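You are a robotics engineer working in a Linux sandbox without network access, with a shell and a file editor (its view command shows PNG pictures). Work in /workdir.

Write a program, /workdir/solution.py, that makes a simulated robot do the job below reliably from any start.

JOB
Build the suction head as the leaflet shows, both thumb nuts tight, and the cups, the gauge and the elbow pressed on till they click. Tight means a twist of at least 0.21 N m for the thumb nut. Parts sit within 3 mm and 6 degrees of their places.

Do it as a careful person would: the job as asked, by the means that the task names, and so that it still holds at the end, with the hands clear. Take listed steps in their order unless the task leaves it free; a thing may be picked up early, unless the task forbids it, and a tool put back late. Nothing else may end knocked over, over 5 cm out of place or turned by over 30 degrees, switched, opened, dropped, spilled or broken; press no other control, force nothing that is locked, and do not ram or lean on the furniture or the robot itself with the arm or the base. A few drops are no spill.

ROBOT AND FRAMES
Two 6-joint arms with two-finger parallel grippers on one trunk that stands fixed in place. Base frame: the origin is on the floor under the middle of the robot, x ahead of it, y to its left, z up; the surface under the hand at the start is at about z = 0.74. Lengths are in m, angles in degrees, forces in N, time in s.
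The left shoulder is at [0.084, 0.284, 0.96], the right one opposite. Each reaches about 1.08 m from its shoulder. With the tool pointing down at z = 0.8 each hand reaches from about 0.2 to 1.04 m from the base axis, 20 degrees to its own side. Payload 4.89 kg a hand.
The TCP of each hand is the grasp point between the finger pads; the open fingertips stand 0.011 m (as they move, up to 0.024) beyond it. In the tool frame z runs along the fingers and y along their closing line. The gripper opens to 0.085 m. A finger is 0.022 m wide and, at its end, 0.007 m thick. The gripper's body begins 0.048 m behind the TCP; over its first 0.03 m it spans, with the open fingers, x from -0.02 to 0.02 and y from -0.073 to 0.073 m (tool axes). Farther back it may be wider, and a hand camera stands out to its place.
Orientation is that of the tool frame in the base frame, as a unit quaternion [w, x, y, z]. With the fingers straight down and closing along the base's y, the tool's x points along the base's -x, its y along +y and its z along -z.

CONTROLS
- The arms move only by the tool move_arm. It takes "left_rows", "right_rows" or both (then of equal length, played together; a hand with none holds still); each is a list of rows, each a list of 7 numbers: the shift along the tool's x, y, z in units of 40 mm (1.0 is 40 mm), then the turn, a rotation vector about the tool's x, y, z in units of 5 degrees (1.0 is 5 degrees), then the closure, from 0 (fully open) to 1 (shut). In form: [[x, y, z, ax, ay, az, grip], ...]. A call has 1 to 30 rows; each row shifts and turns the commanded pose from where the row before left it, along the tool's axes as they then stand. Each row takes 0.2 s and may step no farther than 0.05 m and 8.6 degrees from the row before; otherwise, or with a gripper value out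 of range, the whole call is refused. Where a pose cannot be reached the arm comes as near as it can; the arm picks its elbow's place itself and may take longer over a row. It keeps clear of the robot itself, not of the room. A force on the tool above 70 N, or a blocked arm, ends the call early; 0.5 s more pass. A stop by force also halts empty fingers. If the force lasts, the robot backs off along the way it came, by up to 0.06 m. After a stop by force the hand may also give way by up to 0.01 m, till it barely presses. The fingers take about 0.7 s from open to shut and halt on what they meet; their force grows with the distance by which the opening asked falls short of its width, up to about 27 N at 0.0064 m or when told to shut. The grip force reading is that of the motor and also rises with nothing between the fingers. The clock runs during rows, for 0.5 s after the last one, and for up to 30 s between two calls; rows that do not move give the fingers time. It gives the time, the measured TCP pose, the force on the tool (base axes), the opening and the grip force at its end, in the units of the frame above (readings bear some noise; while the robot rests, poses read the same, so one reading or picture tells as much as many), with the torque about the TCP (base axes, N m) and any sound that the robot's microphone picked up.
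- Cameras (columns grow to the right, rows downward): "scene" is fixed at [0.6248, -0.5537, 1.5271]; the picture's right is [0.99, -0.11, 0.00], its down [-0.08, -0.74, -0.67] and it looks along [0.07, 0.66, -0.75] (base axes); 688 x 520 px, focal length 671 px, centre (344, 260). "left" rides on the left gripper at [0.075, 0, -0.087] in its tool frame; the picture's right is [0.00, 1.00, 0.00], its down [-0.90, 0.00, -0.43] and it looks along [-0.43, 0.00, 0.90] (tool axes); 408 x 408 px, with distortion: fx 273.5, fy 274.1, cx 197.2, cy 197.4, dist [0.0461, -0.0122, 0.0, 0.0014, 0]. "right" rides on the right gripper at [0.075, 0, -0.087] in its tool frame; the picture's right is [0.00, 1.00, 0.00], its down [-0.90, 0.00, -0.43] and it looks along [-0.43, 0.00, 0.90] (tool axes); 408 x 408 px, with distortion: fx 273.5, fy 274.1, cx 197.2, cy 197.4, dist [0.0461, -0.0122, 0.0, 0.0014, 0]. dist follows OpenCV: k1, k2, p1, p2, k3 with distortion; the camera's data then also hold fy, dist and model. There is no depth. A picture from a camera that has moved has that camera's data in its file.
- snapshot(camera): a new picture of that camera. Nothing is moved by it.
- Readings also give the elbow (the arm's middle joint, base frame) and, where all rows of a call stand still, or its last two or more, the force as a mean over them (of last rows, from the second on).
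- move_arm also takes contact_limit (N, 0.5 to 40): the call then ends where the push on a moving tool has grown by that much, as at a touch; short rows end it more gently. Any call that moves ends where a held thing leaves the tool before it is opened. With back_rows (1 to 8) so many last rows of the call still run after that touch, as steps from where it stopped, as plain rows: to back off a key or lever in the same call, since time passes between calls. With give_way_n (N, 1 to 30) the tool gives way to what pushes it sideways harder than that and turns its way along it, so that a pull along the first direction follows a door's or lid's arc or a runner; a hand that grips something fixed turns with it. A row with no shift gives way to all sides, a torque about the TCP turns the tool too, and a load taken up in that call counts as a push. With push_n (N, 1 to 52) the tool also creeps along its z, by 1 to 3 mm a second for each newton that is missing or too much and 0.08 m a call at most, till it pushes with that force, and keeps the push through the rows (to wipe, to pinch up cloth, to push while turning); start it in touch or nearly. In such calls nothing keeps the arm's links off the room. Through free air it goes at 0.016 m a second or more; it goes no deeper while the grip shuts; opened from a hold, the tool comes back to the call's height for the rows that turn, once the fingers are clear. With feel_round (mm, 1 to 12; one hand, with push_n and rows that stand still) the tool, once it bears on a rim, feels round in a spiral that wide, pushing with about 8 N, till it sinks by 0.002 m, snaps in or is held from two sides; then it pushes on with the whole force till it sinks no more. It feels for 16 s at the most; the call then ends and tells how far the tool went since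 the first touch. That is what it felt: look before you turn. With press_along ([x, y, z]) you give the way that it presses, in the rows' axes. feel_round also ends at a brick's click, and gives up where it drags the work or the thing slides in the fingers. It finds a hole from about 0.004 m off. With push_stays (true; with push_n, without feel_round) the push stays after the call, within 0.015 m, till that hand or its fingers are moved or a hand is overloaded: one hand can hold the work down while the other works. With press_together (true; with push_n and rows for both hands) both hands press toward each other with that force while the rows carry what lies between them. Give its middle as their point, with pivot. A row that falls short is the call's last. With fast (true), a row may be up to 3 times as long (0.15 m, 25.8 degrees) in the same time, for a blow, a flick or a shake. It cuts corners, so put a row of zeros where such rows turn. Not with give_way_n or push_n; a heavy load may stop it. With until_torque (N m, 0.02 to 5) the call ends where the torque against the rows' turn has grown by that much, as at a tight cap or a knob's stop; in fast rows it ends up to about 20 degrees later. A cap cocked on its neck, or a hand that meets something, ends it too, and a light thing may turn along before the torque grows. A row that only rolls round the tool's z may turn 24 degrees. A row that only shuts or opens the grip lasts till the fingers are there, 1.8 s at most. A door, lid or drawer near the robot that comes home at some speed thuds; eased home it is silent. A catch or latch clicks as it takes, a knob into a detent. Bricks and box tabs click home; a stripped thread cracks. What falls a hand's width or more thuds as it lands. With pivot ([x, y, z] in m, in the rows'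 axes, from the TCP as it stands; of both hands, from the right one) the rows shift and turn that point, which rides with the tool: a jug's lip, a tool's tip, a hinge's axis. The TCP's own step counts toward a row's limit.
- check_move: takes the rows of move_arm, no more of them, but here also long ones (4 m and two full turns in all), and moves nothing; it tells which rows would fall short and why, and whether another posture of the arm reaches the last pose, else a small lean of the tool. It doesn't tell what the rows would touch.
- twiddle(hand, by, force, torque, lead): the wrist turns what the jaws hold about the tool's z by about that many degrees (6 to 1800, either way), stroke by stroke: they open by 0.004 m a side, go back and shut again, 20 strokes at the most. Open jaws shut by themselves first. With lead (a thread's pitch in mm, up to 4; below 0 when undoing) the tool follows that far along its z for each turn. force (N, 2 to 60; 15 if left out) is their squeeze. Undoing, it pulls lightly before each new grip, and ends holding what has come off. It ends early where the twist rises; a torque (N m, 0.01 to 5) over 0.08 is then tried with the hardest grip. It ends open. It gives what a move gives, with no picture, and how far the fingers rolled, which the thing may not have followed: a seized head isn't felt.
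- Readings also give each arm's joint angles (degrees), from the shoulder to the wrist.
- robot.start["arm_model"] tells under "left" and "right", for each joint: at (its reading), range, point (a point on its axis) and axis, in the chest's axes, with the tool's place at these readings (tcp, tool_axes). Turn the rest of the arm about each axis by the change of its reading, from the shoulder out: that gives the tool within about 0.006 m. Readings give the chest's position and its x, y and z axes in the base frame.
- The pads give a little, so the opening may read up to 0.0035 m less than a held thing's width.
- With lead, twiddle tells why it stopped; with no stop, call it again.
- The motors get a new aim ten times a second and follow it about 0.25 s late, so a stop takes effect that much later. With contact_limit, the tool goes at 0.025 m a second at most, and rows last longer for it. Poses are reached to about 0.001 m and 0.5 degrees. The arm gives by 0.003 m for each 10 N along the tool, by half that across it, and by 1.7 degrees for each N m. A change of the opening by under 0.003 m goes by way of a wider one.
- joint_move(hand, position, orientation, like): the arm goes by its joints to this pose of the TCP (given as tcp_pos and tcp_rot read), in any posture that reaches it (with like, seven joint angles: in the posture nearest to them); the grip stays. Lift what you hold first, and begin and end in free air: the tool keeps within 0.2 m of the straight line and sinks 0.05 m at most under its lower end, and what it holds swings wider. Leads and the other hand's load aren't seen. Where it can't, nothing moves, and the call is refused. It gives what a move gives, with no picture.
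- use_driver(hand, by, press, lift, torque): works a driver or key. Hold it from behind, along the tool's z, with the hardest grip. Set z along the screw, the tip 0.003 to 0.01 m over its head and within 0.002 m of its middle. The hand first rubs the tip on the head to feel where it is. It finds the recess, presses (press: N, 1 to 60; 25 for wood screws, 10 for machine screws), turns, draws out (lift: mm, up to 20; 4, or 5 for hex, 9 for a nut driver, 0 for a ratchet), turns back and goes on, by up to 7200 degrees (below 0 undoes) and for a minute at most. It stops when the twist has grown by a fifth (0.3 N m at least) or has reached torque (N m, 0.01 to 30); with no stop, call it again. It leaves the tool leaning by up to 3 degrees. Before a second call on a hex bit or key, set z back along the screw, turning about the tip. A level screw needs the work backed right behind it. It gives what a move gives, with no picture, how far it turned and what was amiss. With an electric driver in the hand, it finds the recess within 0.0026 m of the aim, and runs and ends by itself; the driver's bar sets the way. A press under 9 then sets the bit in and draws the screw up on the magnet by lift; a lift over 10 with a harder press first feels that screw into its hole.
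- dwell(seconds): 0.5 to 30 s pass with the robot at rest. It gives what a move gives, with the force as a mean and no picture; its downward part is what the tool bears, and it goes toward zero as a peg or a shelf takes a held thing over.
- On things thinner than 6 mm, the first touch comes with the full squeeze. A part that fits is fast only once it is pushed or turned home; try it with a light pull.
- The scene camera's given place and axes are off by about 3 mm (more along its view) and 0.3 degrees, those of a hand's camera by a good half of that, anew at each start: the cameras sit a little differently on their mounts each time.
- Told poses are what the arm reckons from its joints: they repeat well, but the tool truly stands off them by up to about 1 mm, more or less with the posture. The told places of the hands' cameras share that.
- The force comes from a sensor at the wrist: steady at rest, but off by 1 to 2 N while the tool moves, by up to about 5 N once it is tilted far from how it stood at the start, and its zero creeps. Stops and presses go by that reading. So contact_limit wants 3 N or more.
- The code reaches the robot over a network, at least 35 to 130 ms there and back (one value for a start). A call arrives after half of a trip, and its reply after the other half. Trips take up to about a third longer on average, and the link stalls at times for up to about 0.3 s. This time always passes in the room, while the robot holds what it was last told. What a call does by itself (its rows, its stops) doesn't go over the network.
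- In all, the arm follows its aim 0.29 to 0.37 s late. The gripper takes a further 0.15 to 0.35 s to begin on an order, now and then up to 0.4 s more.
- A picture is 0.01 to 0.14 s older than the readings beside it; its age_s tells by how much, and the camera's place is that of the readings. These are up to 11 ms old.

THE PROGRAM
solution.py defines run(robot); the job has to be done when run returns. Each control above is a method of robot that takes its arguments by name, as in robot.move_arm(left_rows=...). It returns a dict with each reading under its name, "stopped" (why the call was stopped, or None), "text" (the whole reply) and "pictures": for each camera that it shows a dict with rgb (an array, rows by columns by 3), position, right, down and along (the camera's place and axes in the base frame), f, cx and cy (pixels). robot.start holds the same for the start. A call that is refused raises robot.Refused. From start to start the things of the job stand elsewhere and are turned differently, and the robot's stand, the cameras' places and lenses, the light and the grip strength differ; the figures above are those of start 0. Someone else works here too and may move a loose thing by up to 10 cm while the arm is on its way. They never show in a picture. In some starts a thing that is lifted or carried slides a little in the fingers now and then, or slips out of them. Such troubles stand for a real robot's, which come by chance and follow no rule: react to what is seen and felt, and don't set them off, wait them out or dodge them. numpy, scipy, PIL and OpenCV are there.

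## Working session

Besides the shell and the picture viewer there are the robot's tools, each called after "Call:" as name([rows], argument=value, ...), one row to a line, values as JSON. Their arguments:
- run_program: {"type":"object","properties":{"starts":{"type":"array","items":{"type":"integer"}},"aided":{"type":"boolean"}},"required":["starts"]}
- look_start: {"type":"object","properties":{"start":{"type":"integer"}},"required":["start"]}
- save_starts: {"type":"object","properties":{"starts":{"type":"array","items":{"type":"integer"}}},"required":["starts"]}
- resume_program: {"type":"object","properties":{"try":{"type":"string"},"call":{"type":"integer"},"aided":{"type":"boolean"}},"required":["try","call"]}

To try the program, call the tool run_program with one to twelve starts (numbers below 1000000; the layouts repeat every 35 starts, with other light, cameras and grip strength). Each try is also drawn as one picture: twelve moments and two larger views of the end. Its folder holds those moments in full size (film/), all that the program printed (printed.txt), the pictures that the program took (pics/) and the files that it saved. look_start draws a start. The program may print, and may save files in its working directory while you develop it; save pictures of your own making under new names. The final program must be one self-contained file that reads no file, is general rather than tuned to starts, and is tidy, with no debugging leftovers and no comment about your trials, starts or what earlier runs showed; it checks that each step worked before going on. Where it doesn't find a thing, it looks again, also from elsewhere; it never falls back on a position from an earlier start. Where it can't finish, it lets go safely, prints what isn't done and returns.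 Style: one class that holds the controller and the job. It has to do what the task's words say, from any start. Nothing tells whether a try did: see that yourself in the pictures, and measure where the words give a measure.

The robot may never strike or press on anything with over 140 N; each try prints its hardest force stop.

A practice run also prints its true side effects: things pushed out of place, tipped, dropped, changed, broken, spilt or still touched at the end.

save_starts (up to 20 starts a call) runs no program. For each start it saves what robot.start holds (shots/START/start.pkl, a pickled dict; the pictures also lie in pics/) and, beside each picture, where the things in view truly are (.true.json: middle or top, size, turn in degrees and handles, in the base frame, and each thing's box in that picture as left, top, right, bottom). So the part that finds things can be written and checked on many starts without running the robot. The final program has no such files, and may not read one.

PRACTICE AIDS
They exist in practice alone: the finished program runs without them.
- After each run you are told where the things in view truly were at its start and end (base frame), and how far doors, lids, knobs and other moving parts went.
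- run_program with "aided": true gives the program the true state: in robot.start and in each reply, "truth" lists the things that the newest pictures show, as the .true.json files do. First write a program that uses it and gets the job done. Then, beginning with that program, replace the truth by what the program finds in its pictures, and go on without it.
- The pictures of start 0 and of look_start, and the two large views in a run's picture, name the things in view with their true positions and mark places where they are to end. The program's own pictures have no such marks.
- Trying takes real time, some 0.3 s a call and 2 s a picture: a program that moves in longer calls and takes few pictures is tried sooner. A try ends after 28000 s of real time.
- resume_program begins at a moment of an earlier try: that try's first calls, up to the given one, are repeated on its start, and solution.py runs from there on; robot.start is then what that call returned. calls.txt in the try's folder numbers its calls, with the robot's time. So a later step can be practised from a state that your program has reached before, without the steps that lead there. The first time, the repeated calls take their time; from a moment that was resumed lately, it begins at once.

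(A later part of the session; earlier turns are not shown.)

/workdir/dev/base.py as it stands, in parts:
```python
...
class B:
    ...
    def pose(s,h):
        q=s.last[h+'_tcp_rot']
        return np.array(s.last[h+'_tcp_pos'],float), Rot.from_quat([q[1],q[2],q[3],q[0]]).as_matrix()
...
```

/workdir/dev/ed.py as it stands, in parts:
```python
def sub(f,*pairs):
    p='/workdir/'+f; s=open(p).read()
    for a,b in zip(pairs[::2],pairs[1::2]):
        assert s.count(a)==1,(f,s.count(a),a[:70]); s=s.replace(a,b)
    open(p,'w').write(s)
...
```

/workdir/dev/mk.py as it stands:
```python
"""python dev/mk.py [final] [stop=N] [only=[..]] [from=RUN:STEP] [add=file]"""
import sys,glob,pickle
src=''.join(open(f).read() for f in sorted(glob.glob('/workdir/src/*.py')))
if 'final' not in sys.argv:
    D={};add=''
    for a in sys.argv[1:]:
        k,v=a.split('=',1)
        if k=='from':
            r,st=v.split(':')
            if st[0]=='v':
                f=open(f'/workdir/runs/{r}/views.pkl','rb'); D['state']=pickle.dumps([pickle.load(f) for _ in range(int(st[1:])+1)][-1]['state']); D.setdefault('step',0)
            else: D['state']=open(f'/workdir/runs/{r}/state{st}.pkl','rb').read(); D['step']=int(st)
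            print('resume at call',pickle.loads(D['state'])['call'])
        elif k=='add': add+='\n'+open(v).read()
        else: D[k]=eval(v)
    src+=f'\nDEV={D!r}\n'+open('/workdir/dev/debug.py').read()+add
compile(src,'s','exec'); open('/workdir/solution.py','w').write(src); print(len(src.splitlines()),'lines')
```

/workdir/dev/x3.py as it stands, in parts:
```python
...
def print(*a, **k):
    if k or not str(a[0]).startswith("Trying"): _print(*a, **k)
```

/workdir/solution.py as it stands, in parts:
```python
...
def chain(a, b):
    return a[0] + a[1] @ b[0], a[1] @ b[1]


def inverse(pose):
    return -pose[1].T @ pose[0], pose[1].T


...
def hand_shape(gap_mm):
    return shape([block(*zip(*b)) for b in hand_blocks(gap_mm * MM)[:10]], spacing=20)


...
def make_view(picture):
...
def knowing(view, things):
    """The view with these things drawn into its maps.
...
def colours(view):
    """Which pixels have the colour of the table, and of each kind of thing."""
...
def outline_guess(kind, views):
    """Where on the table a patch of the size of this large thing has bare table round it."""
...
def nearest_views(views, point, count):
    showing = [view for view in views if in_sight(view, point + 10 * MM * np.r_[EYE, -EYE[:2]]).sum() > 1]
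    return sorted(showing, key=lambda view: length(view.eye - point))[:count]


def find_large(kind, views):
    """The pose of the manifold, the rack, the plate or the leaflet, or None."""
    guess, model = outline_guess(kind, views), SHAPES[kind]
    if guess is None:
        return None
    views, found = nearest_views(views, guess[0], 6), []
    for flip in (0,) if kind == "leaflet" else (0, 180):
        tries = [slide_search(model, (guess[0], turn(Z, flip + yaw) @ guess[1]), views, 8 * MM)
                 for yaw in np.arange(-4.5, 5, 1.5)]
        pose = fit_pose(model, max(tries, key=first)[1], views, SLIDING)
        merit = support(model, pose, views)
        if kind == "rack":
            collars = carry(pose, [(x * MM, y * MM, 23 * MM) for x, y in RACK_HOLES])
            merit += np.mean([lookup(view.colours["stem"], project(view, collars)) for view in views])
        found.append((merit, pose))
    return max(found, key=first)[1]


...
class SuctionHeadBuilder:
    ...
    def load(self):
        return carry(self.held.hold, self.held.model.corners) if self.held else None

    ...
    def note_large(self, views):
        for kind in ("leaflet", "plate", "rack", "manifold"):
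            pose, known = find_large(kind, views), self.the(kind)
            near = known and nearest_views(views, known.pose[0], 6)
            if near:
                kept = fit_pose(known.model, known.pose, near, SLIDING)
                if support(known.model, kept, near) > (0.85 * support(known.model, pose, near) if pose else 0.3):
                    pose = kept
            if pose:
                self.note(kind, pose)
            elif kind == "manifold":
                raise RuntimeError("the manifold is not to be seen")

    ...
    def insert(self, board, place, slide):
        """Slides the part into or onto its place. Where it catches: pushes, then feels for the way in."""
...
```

```bash
cd /workdir && sed -n 585,662p runs/032_start105/calls.txt | awk '{printf "%s %s %s | ", $1,$2,$4} NR%4==0{print ""}'; echo; ls runs/032_start105/pics | tail -150 | grep png | tr '\n' ' '; echo; ls dev; sed -n 1,99p src/30_finding.py
```

```text
585 1026.5 move_arm | 586 1026.6 snapshot | 587 1031.7 move_arm | 588 1032.6 move_arm | 
589 1035.8 move_arm | 590 1035.8 snapshot | 591 1037.3 move_arm | 592 1037.3 snapshot | 
593 1039.3 move_arm | 594 1039.4 snapshot | 595 1041.8 move_arm | 596 1043.9 move_arm | 
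597 1043.9 snapshot | 598 1045.8 move_arm | 599 1049.3 move_arm | 600 1049.4 snapshot | 
601 1050.5 move_arm | 602 1051.4 move_arm | 603 1054.0 move_arm | 604 1056.3 move_arm | 
605 1058.1 move_arm | 606 1059.2 move_arm | 607 1060.4 move_arm | 608 1060.4 snapshot | 
609 1063.8 move_arm | 610 1063.8 snapshot | 611 1065.2 move_arm | 612 1065.2 snapshot | 
613 1068.9 move_arm | 614 1069.0 snapshot | 615 1071.5 move_arm | 616 1073.6 move_arm | 
617 1073.6 snapshot | 618 1076.5 move_arm | 619 1079.7 move_arm | 620 1081.7 move_arm | 
621 1083.6 move_arm | 622 1087.0 move_arm | 623 1087.0 snapshot | 624 1087.1 snapshot | 
625 1088.9 move_arm | 626 1089.1 snapshot | 627 1089.1 snapshot | 628 1090.9 move_arm | 
629 1091.0 snapshot | 630 1091.0 snapshot | 631 1093.2 move_arm | 632 1093.3 snapshot | 
633 1093.3 snapshot | 634 1095.1 move_arm | 635 1095.2 snapshot | 636 1095.2 snapshot | 
637 1097.0 move_arm | 638 1097.1 snapshot | 639 1097.1 snapshot | 640 1099.0 move_arm | 
641 1100.0 move_arm | 642 1100.9 move_arm | 643 1102.9 move_arm | 644 1102.9 snapshot | 
645 1103.0 snapshot | 646 1104.8 move_arm | 647 1104.8 snapshot | 648 1104.9 snapshot | 
649 1106.7 move_arm | 650 1106.7 snapshot | 651 1106.8 snapshot | 652 1109.0 move_arm | 
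653 1109.0 snapshot | 654 1109.4 snapshot | 655 1111.3 move_arm | 656 1111.3 snapshot | 
657 1111.4 snapshot | 658 1113.4 move_arm | 659 1113.4 snapshot | 660 1113.5 snapshot | 
661 1138.8 move_arm | 662 1139.7 move_arm | 
589_right.png 597_right.png 599_right.png 602_left.png 605_left.png 608_left.png 615_left.png 618_right.png 620_right.png 622_right.png 625_right.png 628_right.png 636_right.png 640_left.png 642_left.png 644_left.png 647_left.png 650_left.png 658_left.png 660_left.png 662_left.png 664_left.png 668_left.png 674_left.png 675_right.png 677_left.png 678_right.png 680_left.png 681_right.png 683_left.png 684_right.png 686_left.png 687_right.png 689_left.png 690_right.png 695_left.png 696_right.png 698_left.png 699_right.png 701_left.png 702_right.png 704_left.png 705_right.png 707_left.png 708_right.png 710_left.png 711_right.png 717_left.png 718_right.png 720_left.png 721_right.png 723_left.png 724_right.png 726_left.png 727_right.png 729_left.png 730_right.png 732_left.png 733_right.png 737_left.png 739_left.png 741_left.png 744_left.png 752_left.png 754_left.png 757_left.png 760_left.png 763_left.png 770_left.png 772_left.png 774_left.png 777_left.png 780_left.png 783_left.png 794_left.png 
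base.py
cam.py
debug.py
e1.py
e2.py
e3.py
e4.py
e5.py
e6.py
ed.py
ex.py
final_v1.py
grid.py
h2.py
h3.py
hold.py
leaf.py
lib.py
ls.py
mc.py
mk.py
mont.py
plan.py
rnd.py
short.py
show.py
spread.py
story.py
sum.py
t1.py
t2.py
t3.py
t4.py
t5.py
x1.py
x2.py
x3.py
x4.py
x5.py
x6.py

# ---------------------------------------------------------------- finding things

def colours(view):
    """Which pixels have the colour of the table, and of each kind of thing."""
    r, g, b = np.moveaxis(view.rgb + 5, -1, 0)
    green = (g > 1.22 * r) & (g > b)
    lit = np.median(g[green]) if green.any() else 128
    orange = (r > 1.45 * g) & (r > 1.8 * b)
    brass = (((r > 1.35 * b) & (g > 1.2 * b)) | ((r > b) & (g > 1.45 * b))) & (r < 1.7 * g)
    blue = (b > 1.25 * g) & (b > 1.5 * r)
    dark = (np.maximum(r, g) < 0.6 * lit) & ~orange & ~blue
    pale = (r > 0.35 * lit) & (g < 1.5 * r) & (r < 1.6 * b)
    return {"table": green, "cup": orange, "stem": brass, "bar": blue, "sleeve": pale,
            "nut": dark | (pale & (g < 1.05 * lit)), "gauge": pale | dark, "elbow": pale | blue}


def grid(middle, half_x, half_y, step):
    x, y = np.mgrid[-half_x:half_x + step / 2:step, -half_y:half_y + step / 2:step]
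    return np.dstack([x, y, 0 * x]) + middle


def ground_height(things, points):
    """The height of the table under each point, or of a board that lies there or right beside."""
    heights = np.full(np.shape(points)[:-1], TABLE)
    for board in (thing for thing in things if thing.kind in BOARDS):
        corner = board.model.bodies[0].max(0)
        over = (abs(carry(inverse(board.pose), points)) < corner + 3 * MM)[..., :2].all(-1)
        heights = np.where(over, np.maximum(heights, board.pose[0][2] + corner[2]), heights)
    return heights


def slide_search(model, pose, views, radius, step=2 * MM):
    """The level shift of the pose at which its edges meet the most contrast: (merit, pose)."""
    shifts = grid(np.zeros(3), radius, radius, step).reshape(-1, 3)
    middle, merit, count = carry(pose, model.middle), np.zeros(len(shifts)), 10
    for view in views:
        _, pixels, normals = visible_edges(view, model, pose)
        if len(pixels):
            some = np.s_[::len(pixels) // 60 + 1]
            at = pixels[some] + (project(view, middle + shifts) - project(view, middle))[:, None]
            across = normals[some] * max(1.2, 0.6 * step * view.lens[0, 0] / length(middle - view.eye))
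            a, b = sample(view.rgb, at + across), sample(view.rgb, at - across)
            contrast = ((a - b) ** 2).sum(2)
            merit += (contrast / (contrast + (12 + 0.04 * (a + b).sum(2)) ** 2)).sum(1)
            count += at.shape[1]
    return merit.max() / count, shifted(pose, shifts[merit.argmax()])


def mostly(views, masks, points, least=1):
    """Whether each point falls on the mask in most of the views that tell, and whether any does."""
    pixels = [project(view, points) for view in views]
    seen = np.array([lookup(view.ground, at) > 0 for view, at in zip(views, pixels)])
    hits = np.array([lookup(mask, at) for mask, at in zip(masks, pixels)])
    return (hits & seen).sum(0) >= np.maximum(least, 0.7 * seen.sum(0)), seen.any(0)


def find_table(views):
    """The edges of the table as rows (outward normal, offset)."""
    cells = grid((0.8, 0, TABLE), 0.46, 0.8, 4 * MM)
    green, _ = mostly(views, [view.colours["table"] for view in views], cells)
    labels = cv2.connectedComponents(cv2.medianBlur(np.uint8(green), 5))[1]
    largest = labels == 1 + np.bincount(labels.ravel())[1:].argmax()
    return ConvexHull(cells[largest][:, :2]).equations


def from_edge(table, points):
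    return -(np.asarray(points)[..., :2] @ table[:, :2].T + table[:, 2]).max(-1)


def outline_guess(kind, views):
    """Where on the table a patch of the size of this large thing has bare table round it."""
    step, body = 4 * MM, SHAPES[kind].bodies[0]
    cells = grid((0.8, 0, TABLE + min(body[:, 2].max(), 16 * MM) / 2), 0.46, 0.76, step)
    filled, seen = mostly(views, [~view.colours["table"] for view in views], cells)
    filled, bare = np.float32(filled), np.float32(seen & ~filled)
    low, high, yaws = body.min(0)[:2], body.max(0)[:2], range(0, 180, 3)
    outer_low, outer_high = low - 12 * MM, high + 12 * MM
    if kind == "leaflet":
        high[1] = outer_high[1] = 60 * MM
        yaws = range(-135, -44, 3)
    best, patch = (-1, None), grid(np.zeros(3), 0.24, 0.24, step)
    for yaw in yaws:
        local = (patch @ turn(Z, yaw))[..., :2]
        inside = ((local > low) & (local < high)).all(2)
        border = ((local > outer_low) & (local < outer_high)).all(2) & ~inside
        match = (cv2.filter2D(filled, -1, inside / inside.sum(), borderType=cv2.BORDER_CONSTANT) ** 2
                 * cv2.filter2D(bare, -1, border / border.sum(), borderType=cv2.BORDER_CONSTANT))
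        if match.max() > best[0]:
            x, y, _ = cells.reshape(-1, 3)[match.argmax()]
            best = match.max(), (np.array([x, y, TABLE]), turn(Z, yaw))
    return best[1] if best[0] > 0.3 else None


def nearest_views(views, point, count):
    showing = [view for view in views if in_sight(view, point + 10 * MM * np.r_[EYE, -EYE[:2]]).sum() > 1]
    return sorted(showing, key=lambda view: length(view.eye - point))[:count]
```

```bash
cd /workdir && cat runs/032_start105/pics/674_left.json; echo; grep -n "def make_view" -A22 src/20_vision.py; grep -n "def knowing" -A25 src/20_vision.py; grep -n "def in_sight" -A10 src/20_vision.py; grep -n "def edge_terms" -A32 src/20_vision.py; cat dev/ed.py
```

```text
{"position": [0.4542, 0.0782, 1.076], "right": [-0.0004, 0.9999, 0.0137], "down": [0.9018, -0.0055, 0.4323], "along": [0.4323, 0.0125, -0.9017], "f": 273.5, "cx": 197.2, "cy": 197.4, "fy": 274.1, "dist": [0.0461, -0.0122, 0.0, 0.0014, 0], "model": "radial", "age_s": 0.023}
7:def make_view(picture):
8-    u, _, vt = np.linalg.svd(np.array([picture[k] for k in ("right", "down", "along")], float).T)
9-    lens = np.array([[picture["f"], 0, picture["cx"]],
10-                     [0, picture.get("fy", picture["f"]), picture["cy"]], [0, 0, 1.0]])
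11-    rgb = np.asarray(picture["rgb"], np.float32)
12-    dist = np.array(picture.get("dist", np.zeros(5)), float)
13-    pixels = np.mgrid[:rgb.shape[1], :rgb.shape[0]].T.reshape(-1, 1, 2).astype(np.float32)
14-    flat = cv2.undistortPoints(pixels, lens, dist).reshape(*rgb.shape[:2], 2)
15-    return Record(rgb=rgb, eye=np.array(picture["position"], float), axes=u @ vt, lens=lens, dist=dist,
16-                  rays=unit(np.dstack([flat, np.ones(rgb.shape[:2], np.float32)])),
17-                  depth=np.full(rgb.shape[:2], 9, np.float32), ground=np.ones(rgb.shape[:2], np.uint8))
18-
19-
20-def project(view, points):
21-    local = (np.asarray(points) - view.eye) @ view.axes
22-    x, y = np.moveaxis(np.clip(local[..., :2] / np.maximum(local[..., 2:], 1e-3), -1.6, 1.6), -1, 0)
23-    k1, k2, p1, p2, k3 = view.dist
24-    r2 = x * x + y * y
25-    near = np.minimum(r2, 1.5)
26-    gain = 1 + near * (k1 + near * (k2 + near * k3))
27-    bent = np.stack([x * gain + 2 * p1 * x * y + p2 * (r2 + 2 * x * x),
28-                     y * gain + 2 * p2 * x * y + p1 * (r2 + 2 * y * y)], -1)
29-    return bent * view.lens.diagonal()[:2] + view.lens[:2, 2]
62:def knowing(view, things):
63-    """The view with these things drawn into its maps.
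64-
65-    depth tells how far one sees at each pixel. ground is 1 where that should be the table, a
66-    number of its own on the top of each board, and 0 on the rest of what is known.
67-    """
68-    depth, ground = np.full_like(view.depth, 9), np.zeros_like(view.ground)
69-    for thing in things:
70-        eye = carry(inverse(thing.pose), view.eye)
71-        for body, planes in zip(thing.model.bodies, thing.model.planes):
72-            pixels = project(view, carry(thing.pose, body)).astype(int)
73-            margin = 2 + np.ptp(pixels, axis=0).max() // 4
74-            (u0, v0), (u1, v1) = np.maximum([pixels.min(0) - margin, pixels.max(0) + margin], 0)
75-            window = np.s_[v0:v1, u0:u1] if margin < 80 else np.s_[:, :]
76-            normals = (planes[:, :3] @ thing.pose[1].T @ view.axes).astype(np.float32)
77-            rate = np.tensordot(normals, view.rays[window], (1, 2)) + np.float32(1e-12)
78-            cut = -(planes[:, :3] @ eye + planes[:, 3]).astype(np.float32)[:, None, None] / rate
79-            enter, leave = np.where(rate < 0, cut, 0).max(0), np.where(rate > 0, cut, 9).min(0)
80-            hit = (enter < leave) & (enter < depth[window])
81-            depth[window][hit], ground[window][hit] = enter[hit], 0
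82-            if thing.kind in BOARDS and body is thing.model.bodies[0]:
83-                ground[window][hit & (enter == cut[planes[:, 2].argmax()])] = 2 + BOARDS.index(thing.kind)
84-    depth = cv2.erode(depth, disc(3))
85-    ground = np.where(depth < view.depth + 6 * MM, cv2.erode(ground, disc(2)), view.ground)
86-    return Record(**{**vars(view), "depth": np.minimum(depth, view.depth),
87-                     "ground": np.where(depth < 9, ground, view.ground)})
46:def in_sight(view, points):
47-    return length(points - view.eye) < lookup(view.depth, project(view, points)) + 6 * MM
48-
49-
50-def silhouette(view, model, pose):
51-    mask = np.zeros(view.depth.shape, np.uint8)
52-    for body in model.bodies:
53-        outline = cv2.convexHull((project(view, carry(pose, body)) * 16).astype(np.int32))
54-        cv2.fillConvexPoly(mask, outline, 1, cv2.LINE_8, 4)
55-    return mask
56-
124:def edge_terms(view, model, pose, reach):
125-    """Each edge point: where it is, pixels across the edge for a metre's shift, miss, weight."""
126-    local, pixels, normals = visible_edges(view, model, pose)
127-    if len(local) < 4:
128-        return np.zeros((0, 3)), np.zeros((0, 3)), np.zeros(0), np.zeros(0)
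129-    points = carry(pose, local)
130-    moved = project(view, points[:, None] + 1e-5 * EYE) - pixels[:, None]
131-    miss, clear = nearest_edges(view, pixels, normals, reach)
132-    weight = clear / (1 + (miss / (0.35 * reach)) ** 2) ** 1.5
133-    return points, (moved * normals[:, None]).sum(2) / 1e-5, miss, weight
134-
135-
136-def freedoms(shifts=(), turns=()):
137-    return np.array([[*v, 0, 0, 0] for v in shifts] + [[0, 0, 0, *v] for v in turns], float).T
138-
139-
140-ANY_WAY = freedoms(EYE, EYE)
141-LEVEL = freedoms(EYE, [Z])
142-SLIDING = freedoms([X, Y], [Z])
143-
144-
145-def fit_pose(model, pose, views, ways=ANY_WAY, reaches=(6, 5, 4, 3, 2.5, 2, 1.5, 1.5)):
146-    """Moves the pose in the given ways till the shape's edges lie on those of the pictures."""
147-    size = length(np.ptp(model.corners, axis=0)) / 2
148-    damping = ways.T @ np.diag([1, 1, 1] + [size ** 2] * 3) @ ways * 5e5
149-    for reach in reaches:
150-        middle = carry(pose, model.middle)
151-        points, gain, miss, weight = map(np.concatenate, zip(
152-            *(edge_terms(view, model, pose, reach) for view in views)))
153-        slopes = np.c_[gain, np.cross(points - middle, gain)] @ ways
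154-        step = ways @ np.linalg.solve(slopes.T * weight @ slopes + damping, slopes.T @ (weight * miss))
155-        rotation = cv2.Rodrigues(step[3:])[0]
156-        pose = middle + step[:3] + rotation @ (pose[0] - middle), rotation @ pose[1]
def sub(f,*pairs):
    p='/workdir/'+f; s=open(p).read()
    for a,b in zip(pairs[::2],pairs[1::2]):
        assert s.count(a)==1,(f,s.count(a),a[:70]); s=s.replace(a,b)
    open(p,'w').write(s)
def block(f,start,end,new):
    p='/workdir/'+f; s=open(p).read(); a=s.index(start); b=s.index(end,a+1) if end else len(s)
    open(p,'w').write(s[:a]+new+s[b:])
G,V,F,A,GR,J,D='src/10_geometry.py','src/20_vision.py','src/30_finding.py','src/40_arms.py','src/50_grasps.py','src/60_job.py','dev/debug.py'
```

```bash
cd /workdir && cat > dev/y1.py <<'E'
import sys,json,numpy as np
sys.path.insert(0,'/workdir')
from solution import *
from PIL import Image
d='runs/032_start105/pics/'
names="674_left 675_right 677_left 678_right 680_left 681_right 683_left 684_right 686_left 687_right 689_left 690_right".split()
M=(np.array([0.075,0,-0.087]),np.array([[0,1,0],[-0.9018,0,-0.4323],[-0.4323,0,0.9018]]).T)
for gaps in ({'left':8,'right':85},{'left':8,'right':45}):
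  views=[]
  for n in names:
    p=json.load(open(d+n+'.json')); p['rgb']=np.array(Image.open(d+n+'.png').convert('RGB'))
    v=make_view(p); v.hand=n.split('_')[1]; v.tool=chain((v.eye,v.axes),inverse(M)); v.colours=colours(v)
    views.append(knowing(v,[Record(kind='hand',model=hand_shape(gaps[v.hand]),pose=v.tool)]))
  for kind in ("leaflet","plate","rack","manifold"):
    g=outline_guess(kind,views)
    n=None if g is None else len(nearest_views(views,g[0],6))
    try: r=find_large(kind,views); r=None if r is None else r[0].round(3)
    except ValueError as e: r='ERR '+str(e)
    print(kind, None if g is None else g[0].round(3), n, r)
E
python dev/y1.py
```

```text
leaflet [1.008 0.164 0.74 ] 1 [1.015 0.156 0.74 ]
plate [ 0.76  -0.184  0.74 ] 5 [ 0.758 -0.183  0.74 ]
rack [0.772 0.344 0.74 ] 3 [0.772 0.345 0.74 ]
manifold [0.804 0.132 0.74 ] 3 [0.796 0.131 0.74 ]
leaflet [0.752 0.208 0.74 ] 3 [0.747 0.211 0.74 ]
plate [ 0.76  -0.184  0.74 ] 3 [ 0.759 -0.184  0.74 ]
rack [0.772 0.344 0.74 ] 3 [0.772 0.345 0.74 ]
manifold [0.8   0.132 0.74 ] 3 [0.792 0.13  0.74 ]
```

```bash
cd /workdir && sed -i "s/^for gaps in .*/for gaps in [dict(left=l,right=r) for l in (0,) for r in (85,60,40,30)]:\n  print(gaps)/" dev/y1.py && python dev/y1.py
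```

```text
{'left': 0, 'right': 85}
leaflet [1.008 0.164 0.74 ] 1 [1.015 0.156 0.74 ]
plate [ 0.76  -0.184  0.74 ] 5 [ 0.758 -0.183  0.74 ]
rack [0.772 0.344 0.74 ] 3 [0.772 0.345 0.74 ]
manifold [0.804 0.132 0.74 ] 3 [0.796 0.131 0.74 ]
{'left': 0, 'right': 60}
leaflet [0.748 0.196 0.74 ] 2 [0.748 0.194 0.74 ]
plate [ 0.76  -0.184  0.74 ] 5 [ 0.758 -0.183  0.74 ]
rack [0.772 0.344 0.74 ] 3 [0.772 0.345 0.74 ]
manifold [0.8   0.132 0.74 ] 3 [0.792 0.13  0.74 ]
{'left': 0, 'right': 40}
leaflet [0.752 0.208 0.74 ] 3 [0.746 0.219 0.74 ]
plate [ 0.76  -0.184  0.74 ] 3 [ 0.759 -0.184  0.74 ]
rack [0.772 0.344 0.74 ] 3 [0.772 0.345 0.74 ]
manifold [0.8   0.132 0.74 ] 3 [0.792 0.13  0.74 ]
{'left': 0, 'right': 30}
leaflet [0.756 0.196 0.74 ] 3 [0.747 0.205 0.74 ]
plate [ 0.76  -0.184  0.74 ] 3 [ 0.759 -0.184  0.74 ]
rack [0.772 0.344 0.74 ] 3 [0.772 0.345 0.74 ]
manifold [0.8   0.132 0.74 ] 3 [0.792 0.13  0.74 ]
```

```bash
cd /workdir && python - <<'E'
exec(open('/workdir/dev/ed.py').read())
sub(F,'''    if guess is None:
        return None
    views, found = nearest_views(views, guess[0], 6), []
''','''    views, found = guess and nearest_views(views, guess[0], 6), []
    if not views:
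        return None
''')
sub(J,'''            near = known and nearest_views(views, known.pose[0], 6)
            if near:
''','''            if known:
                near = nearest_views(views, known.pose[0], 6) or views
''')
E
python dev/mk.py final && diff dev/final_v1.py solution.py; python dev/y1.py | head -5; cp solution.py dev/final_v2.py; grep -nE "open\(|truth|pickle|imwrite|DEBUG|^class |^import|^from" solution.py
```

```text
1773 lines
522c522,523
<     if guess is None:
---
>     views, found = guess and nearest_views(views, guess[0], 6), []
>     if not views:
524d524
<     views, found = nearest_views(views, guess[0], 6), []
1214,1215c1214,1215
<             near = known and nearest_views(views, known.pose[0], 6)
<             if near:
---
>             if known:
>                 near = nearest_views(views, known.pose[0], 6) or views
{'left': 0, 'right': 85}
leaflet [1.008 0.164 0.74 ] 1 [1.015 0.156 0.74 ]
plate [ 0.76  -0.184  0.74 ] 5 [ 0.758 -0.183  0.74 ]
rack [0.772 0.344 0.74 ] 3 [0.772 0.345 0.74 ]
manifold [0.804 0.132 0.74 ] 3 [0.796 0.131 0.74 ]
6:import itertools
7:import re
8:from functools import lru_cache
9:from types import SimpleNamespace as Record
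11:import cv2
12:import numpy as np
13:from scipy.spatial import ConvexHull, cKDTree
14:from scipy.spatial.transform import Rotation
1032:class SuctionHeadBuilder:
```

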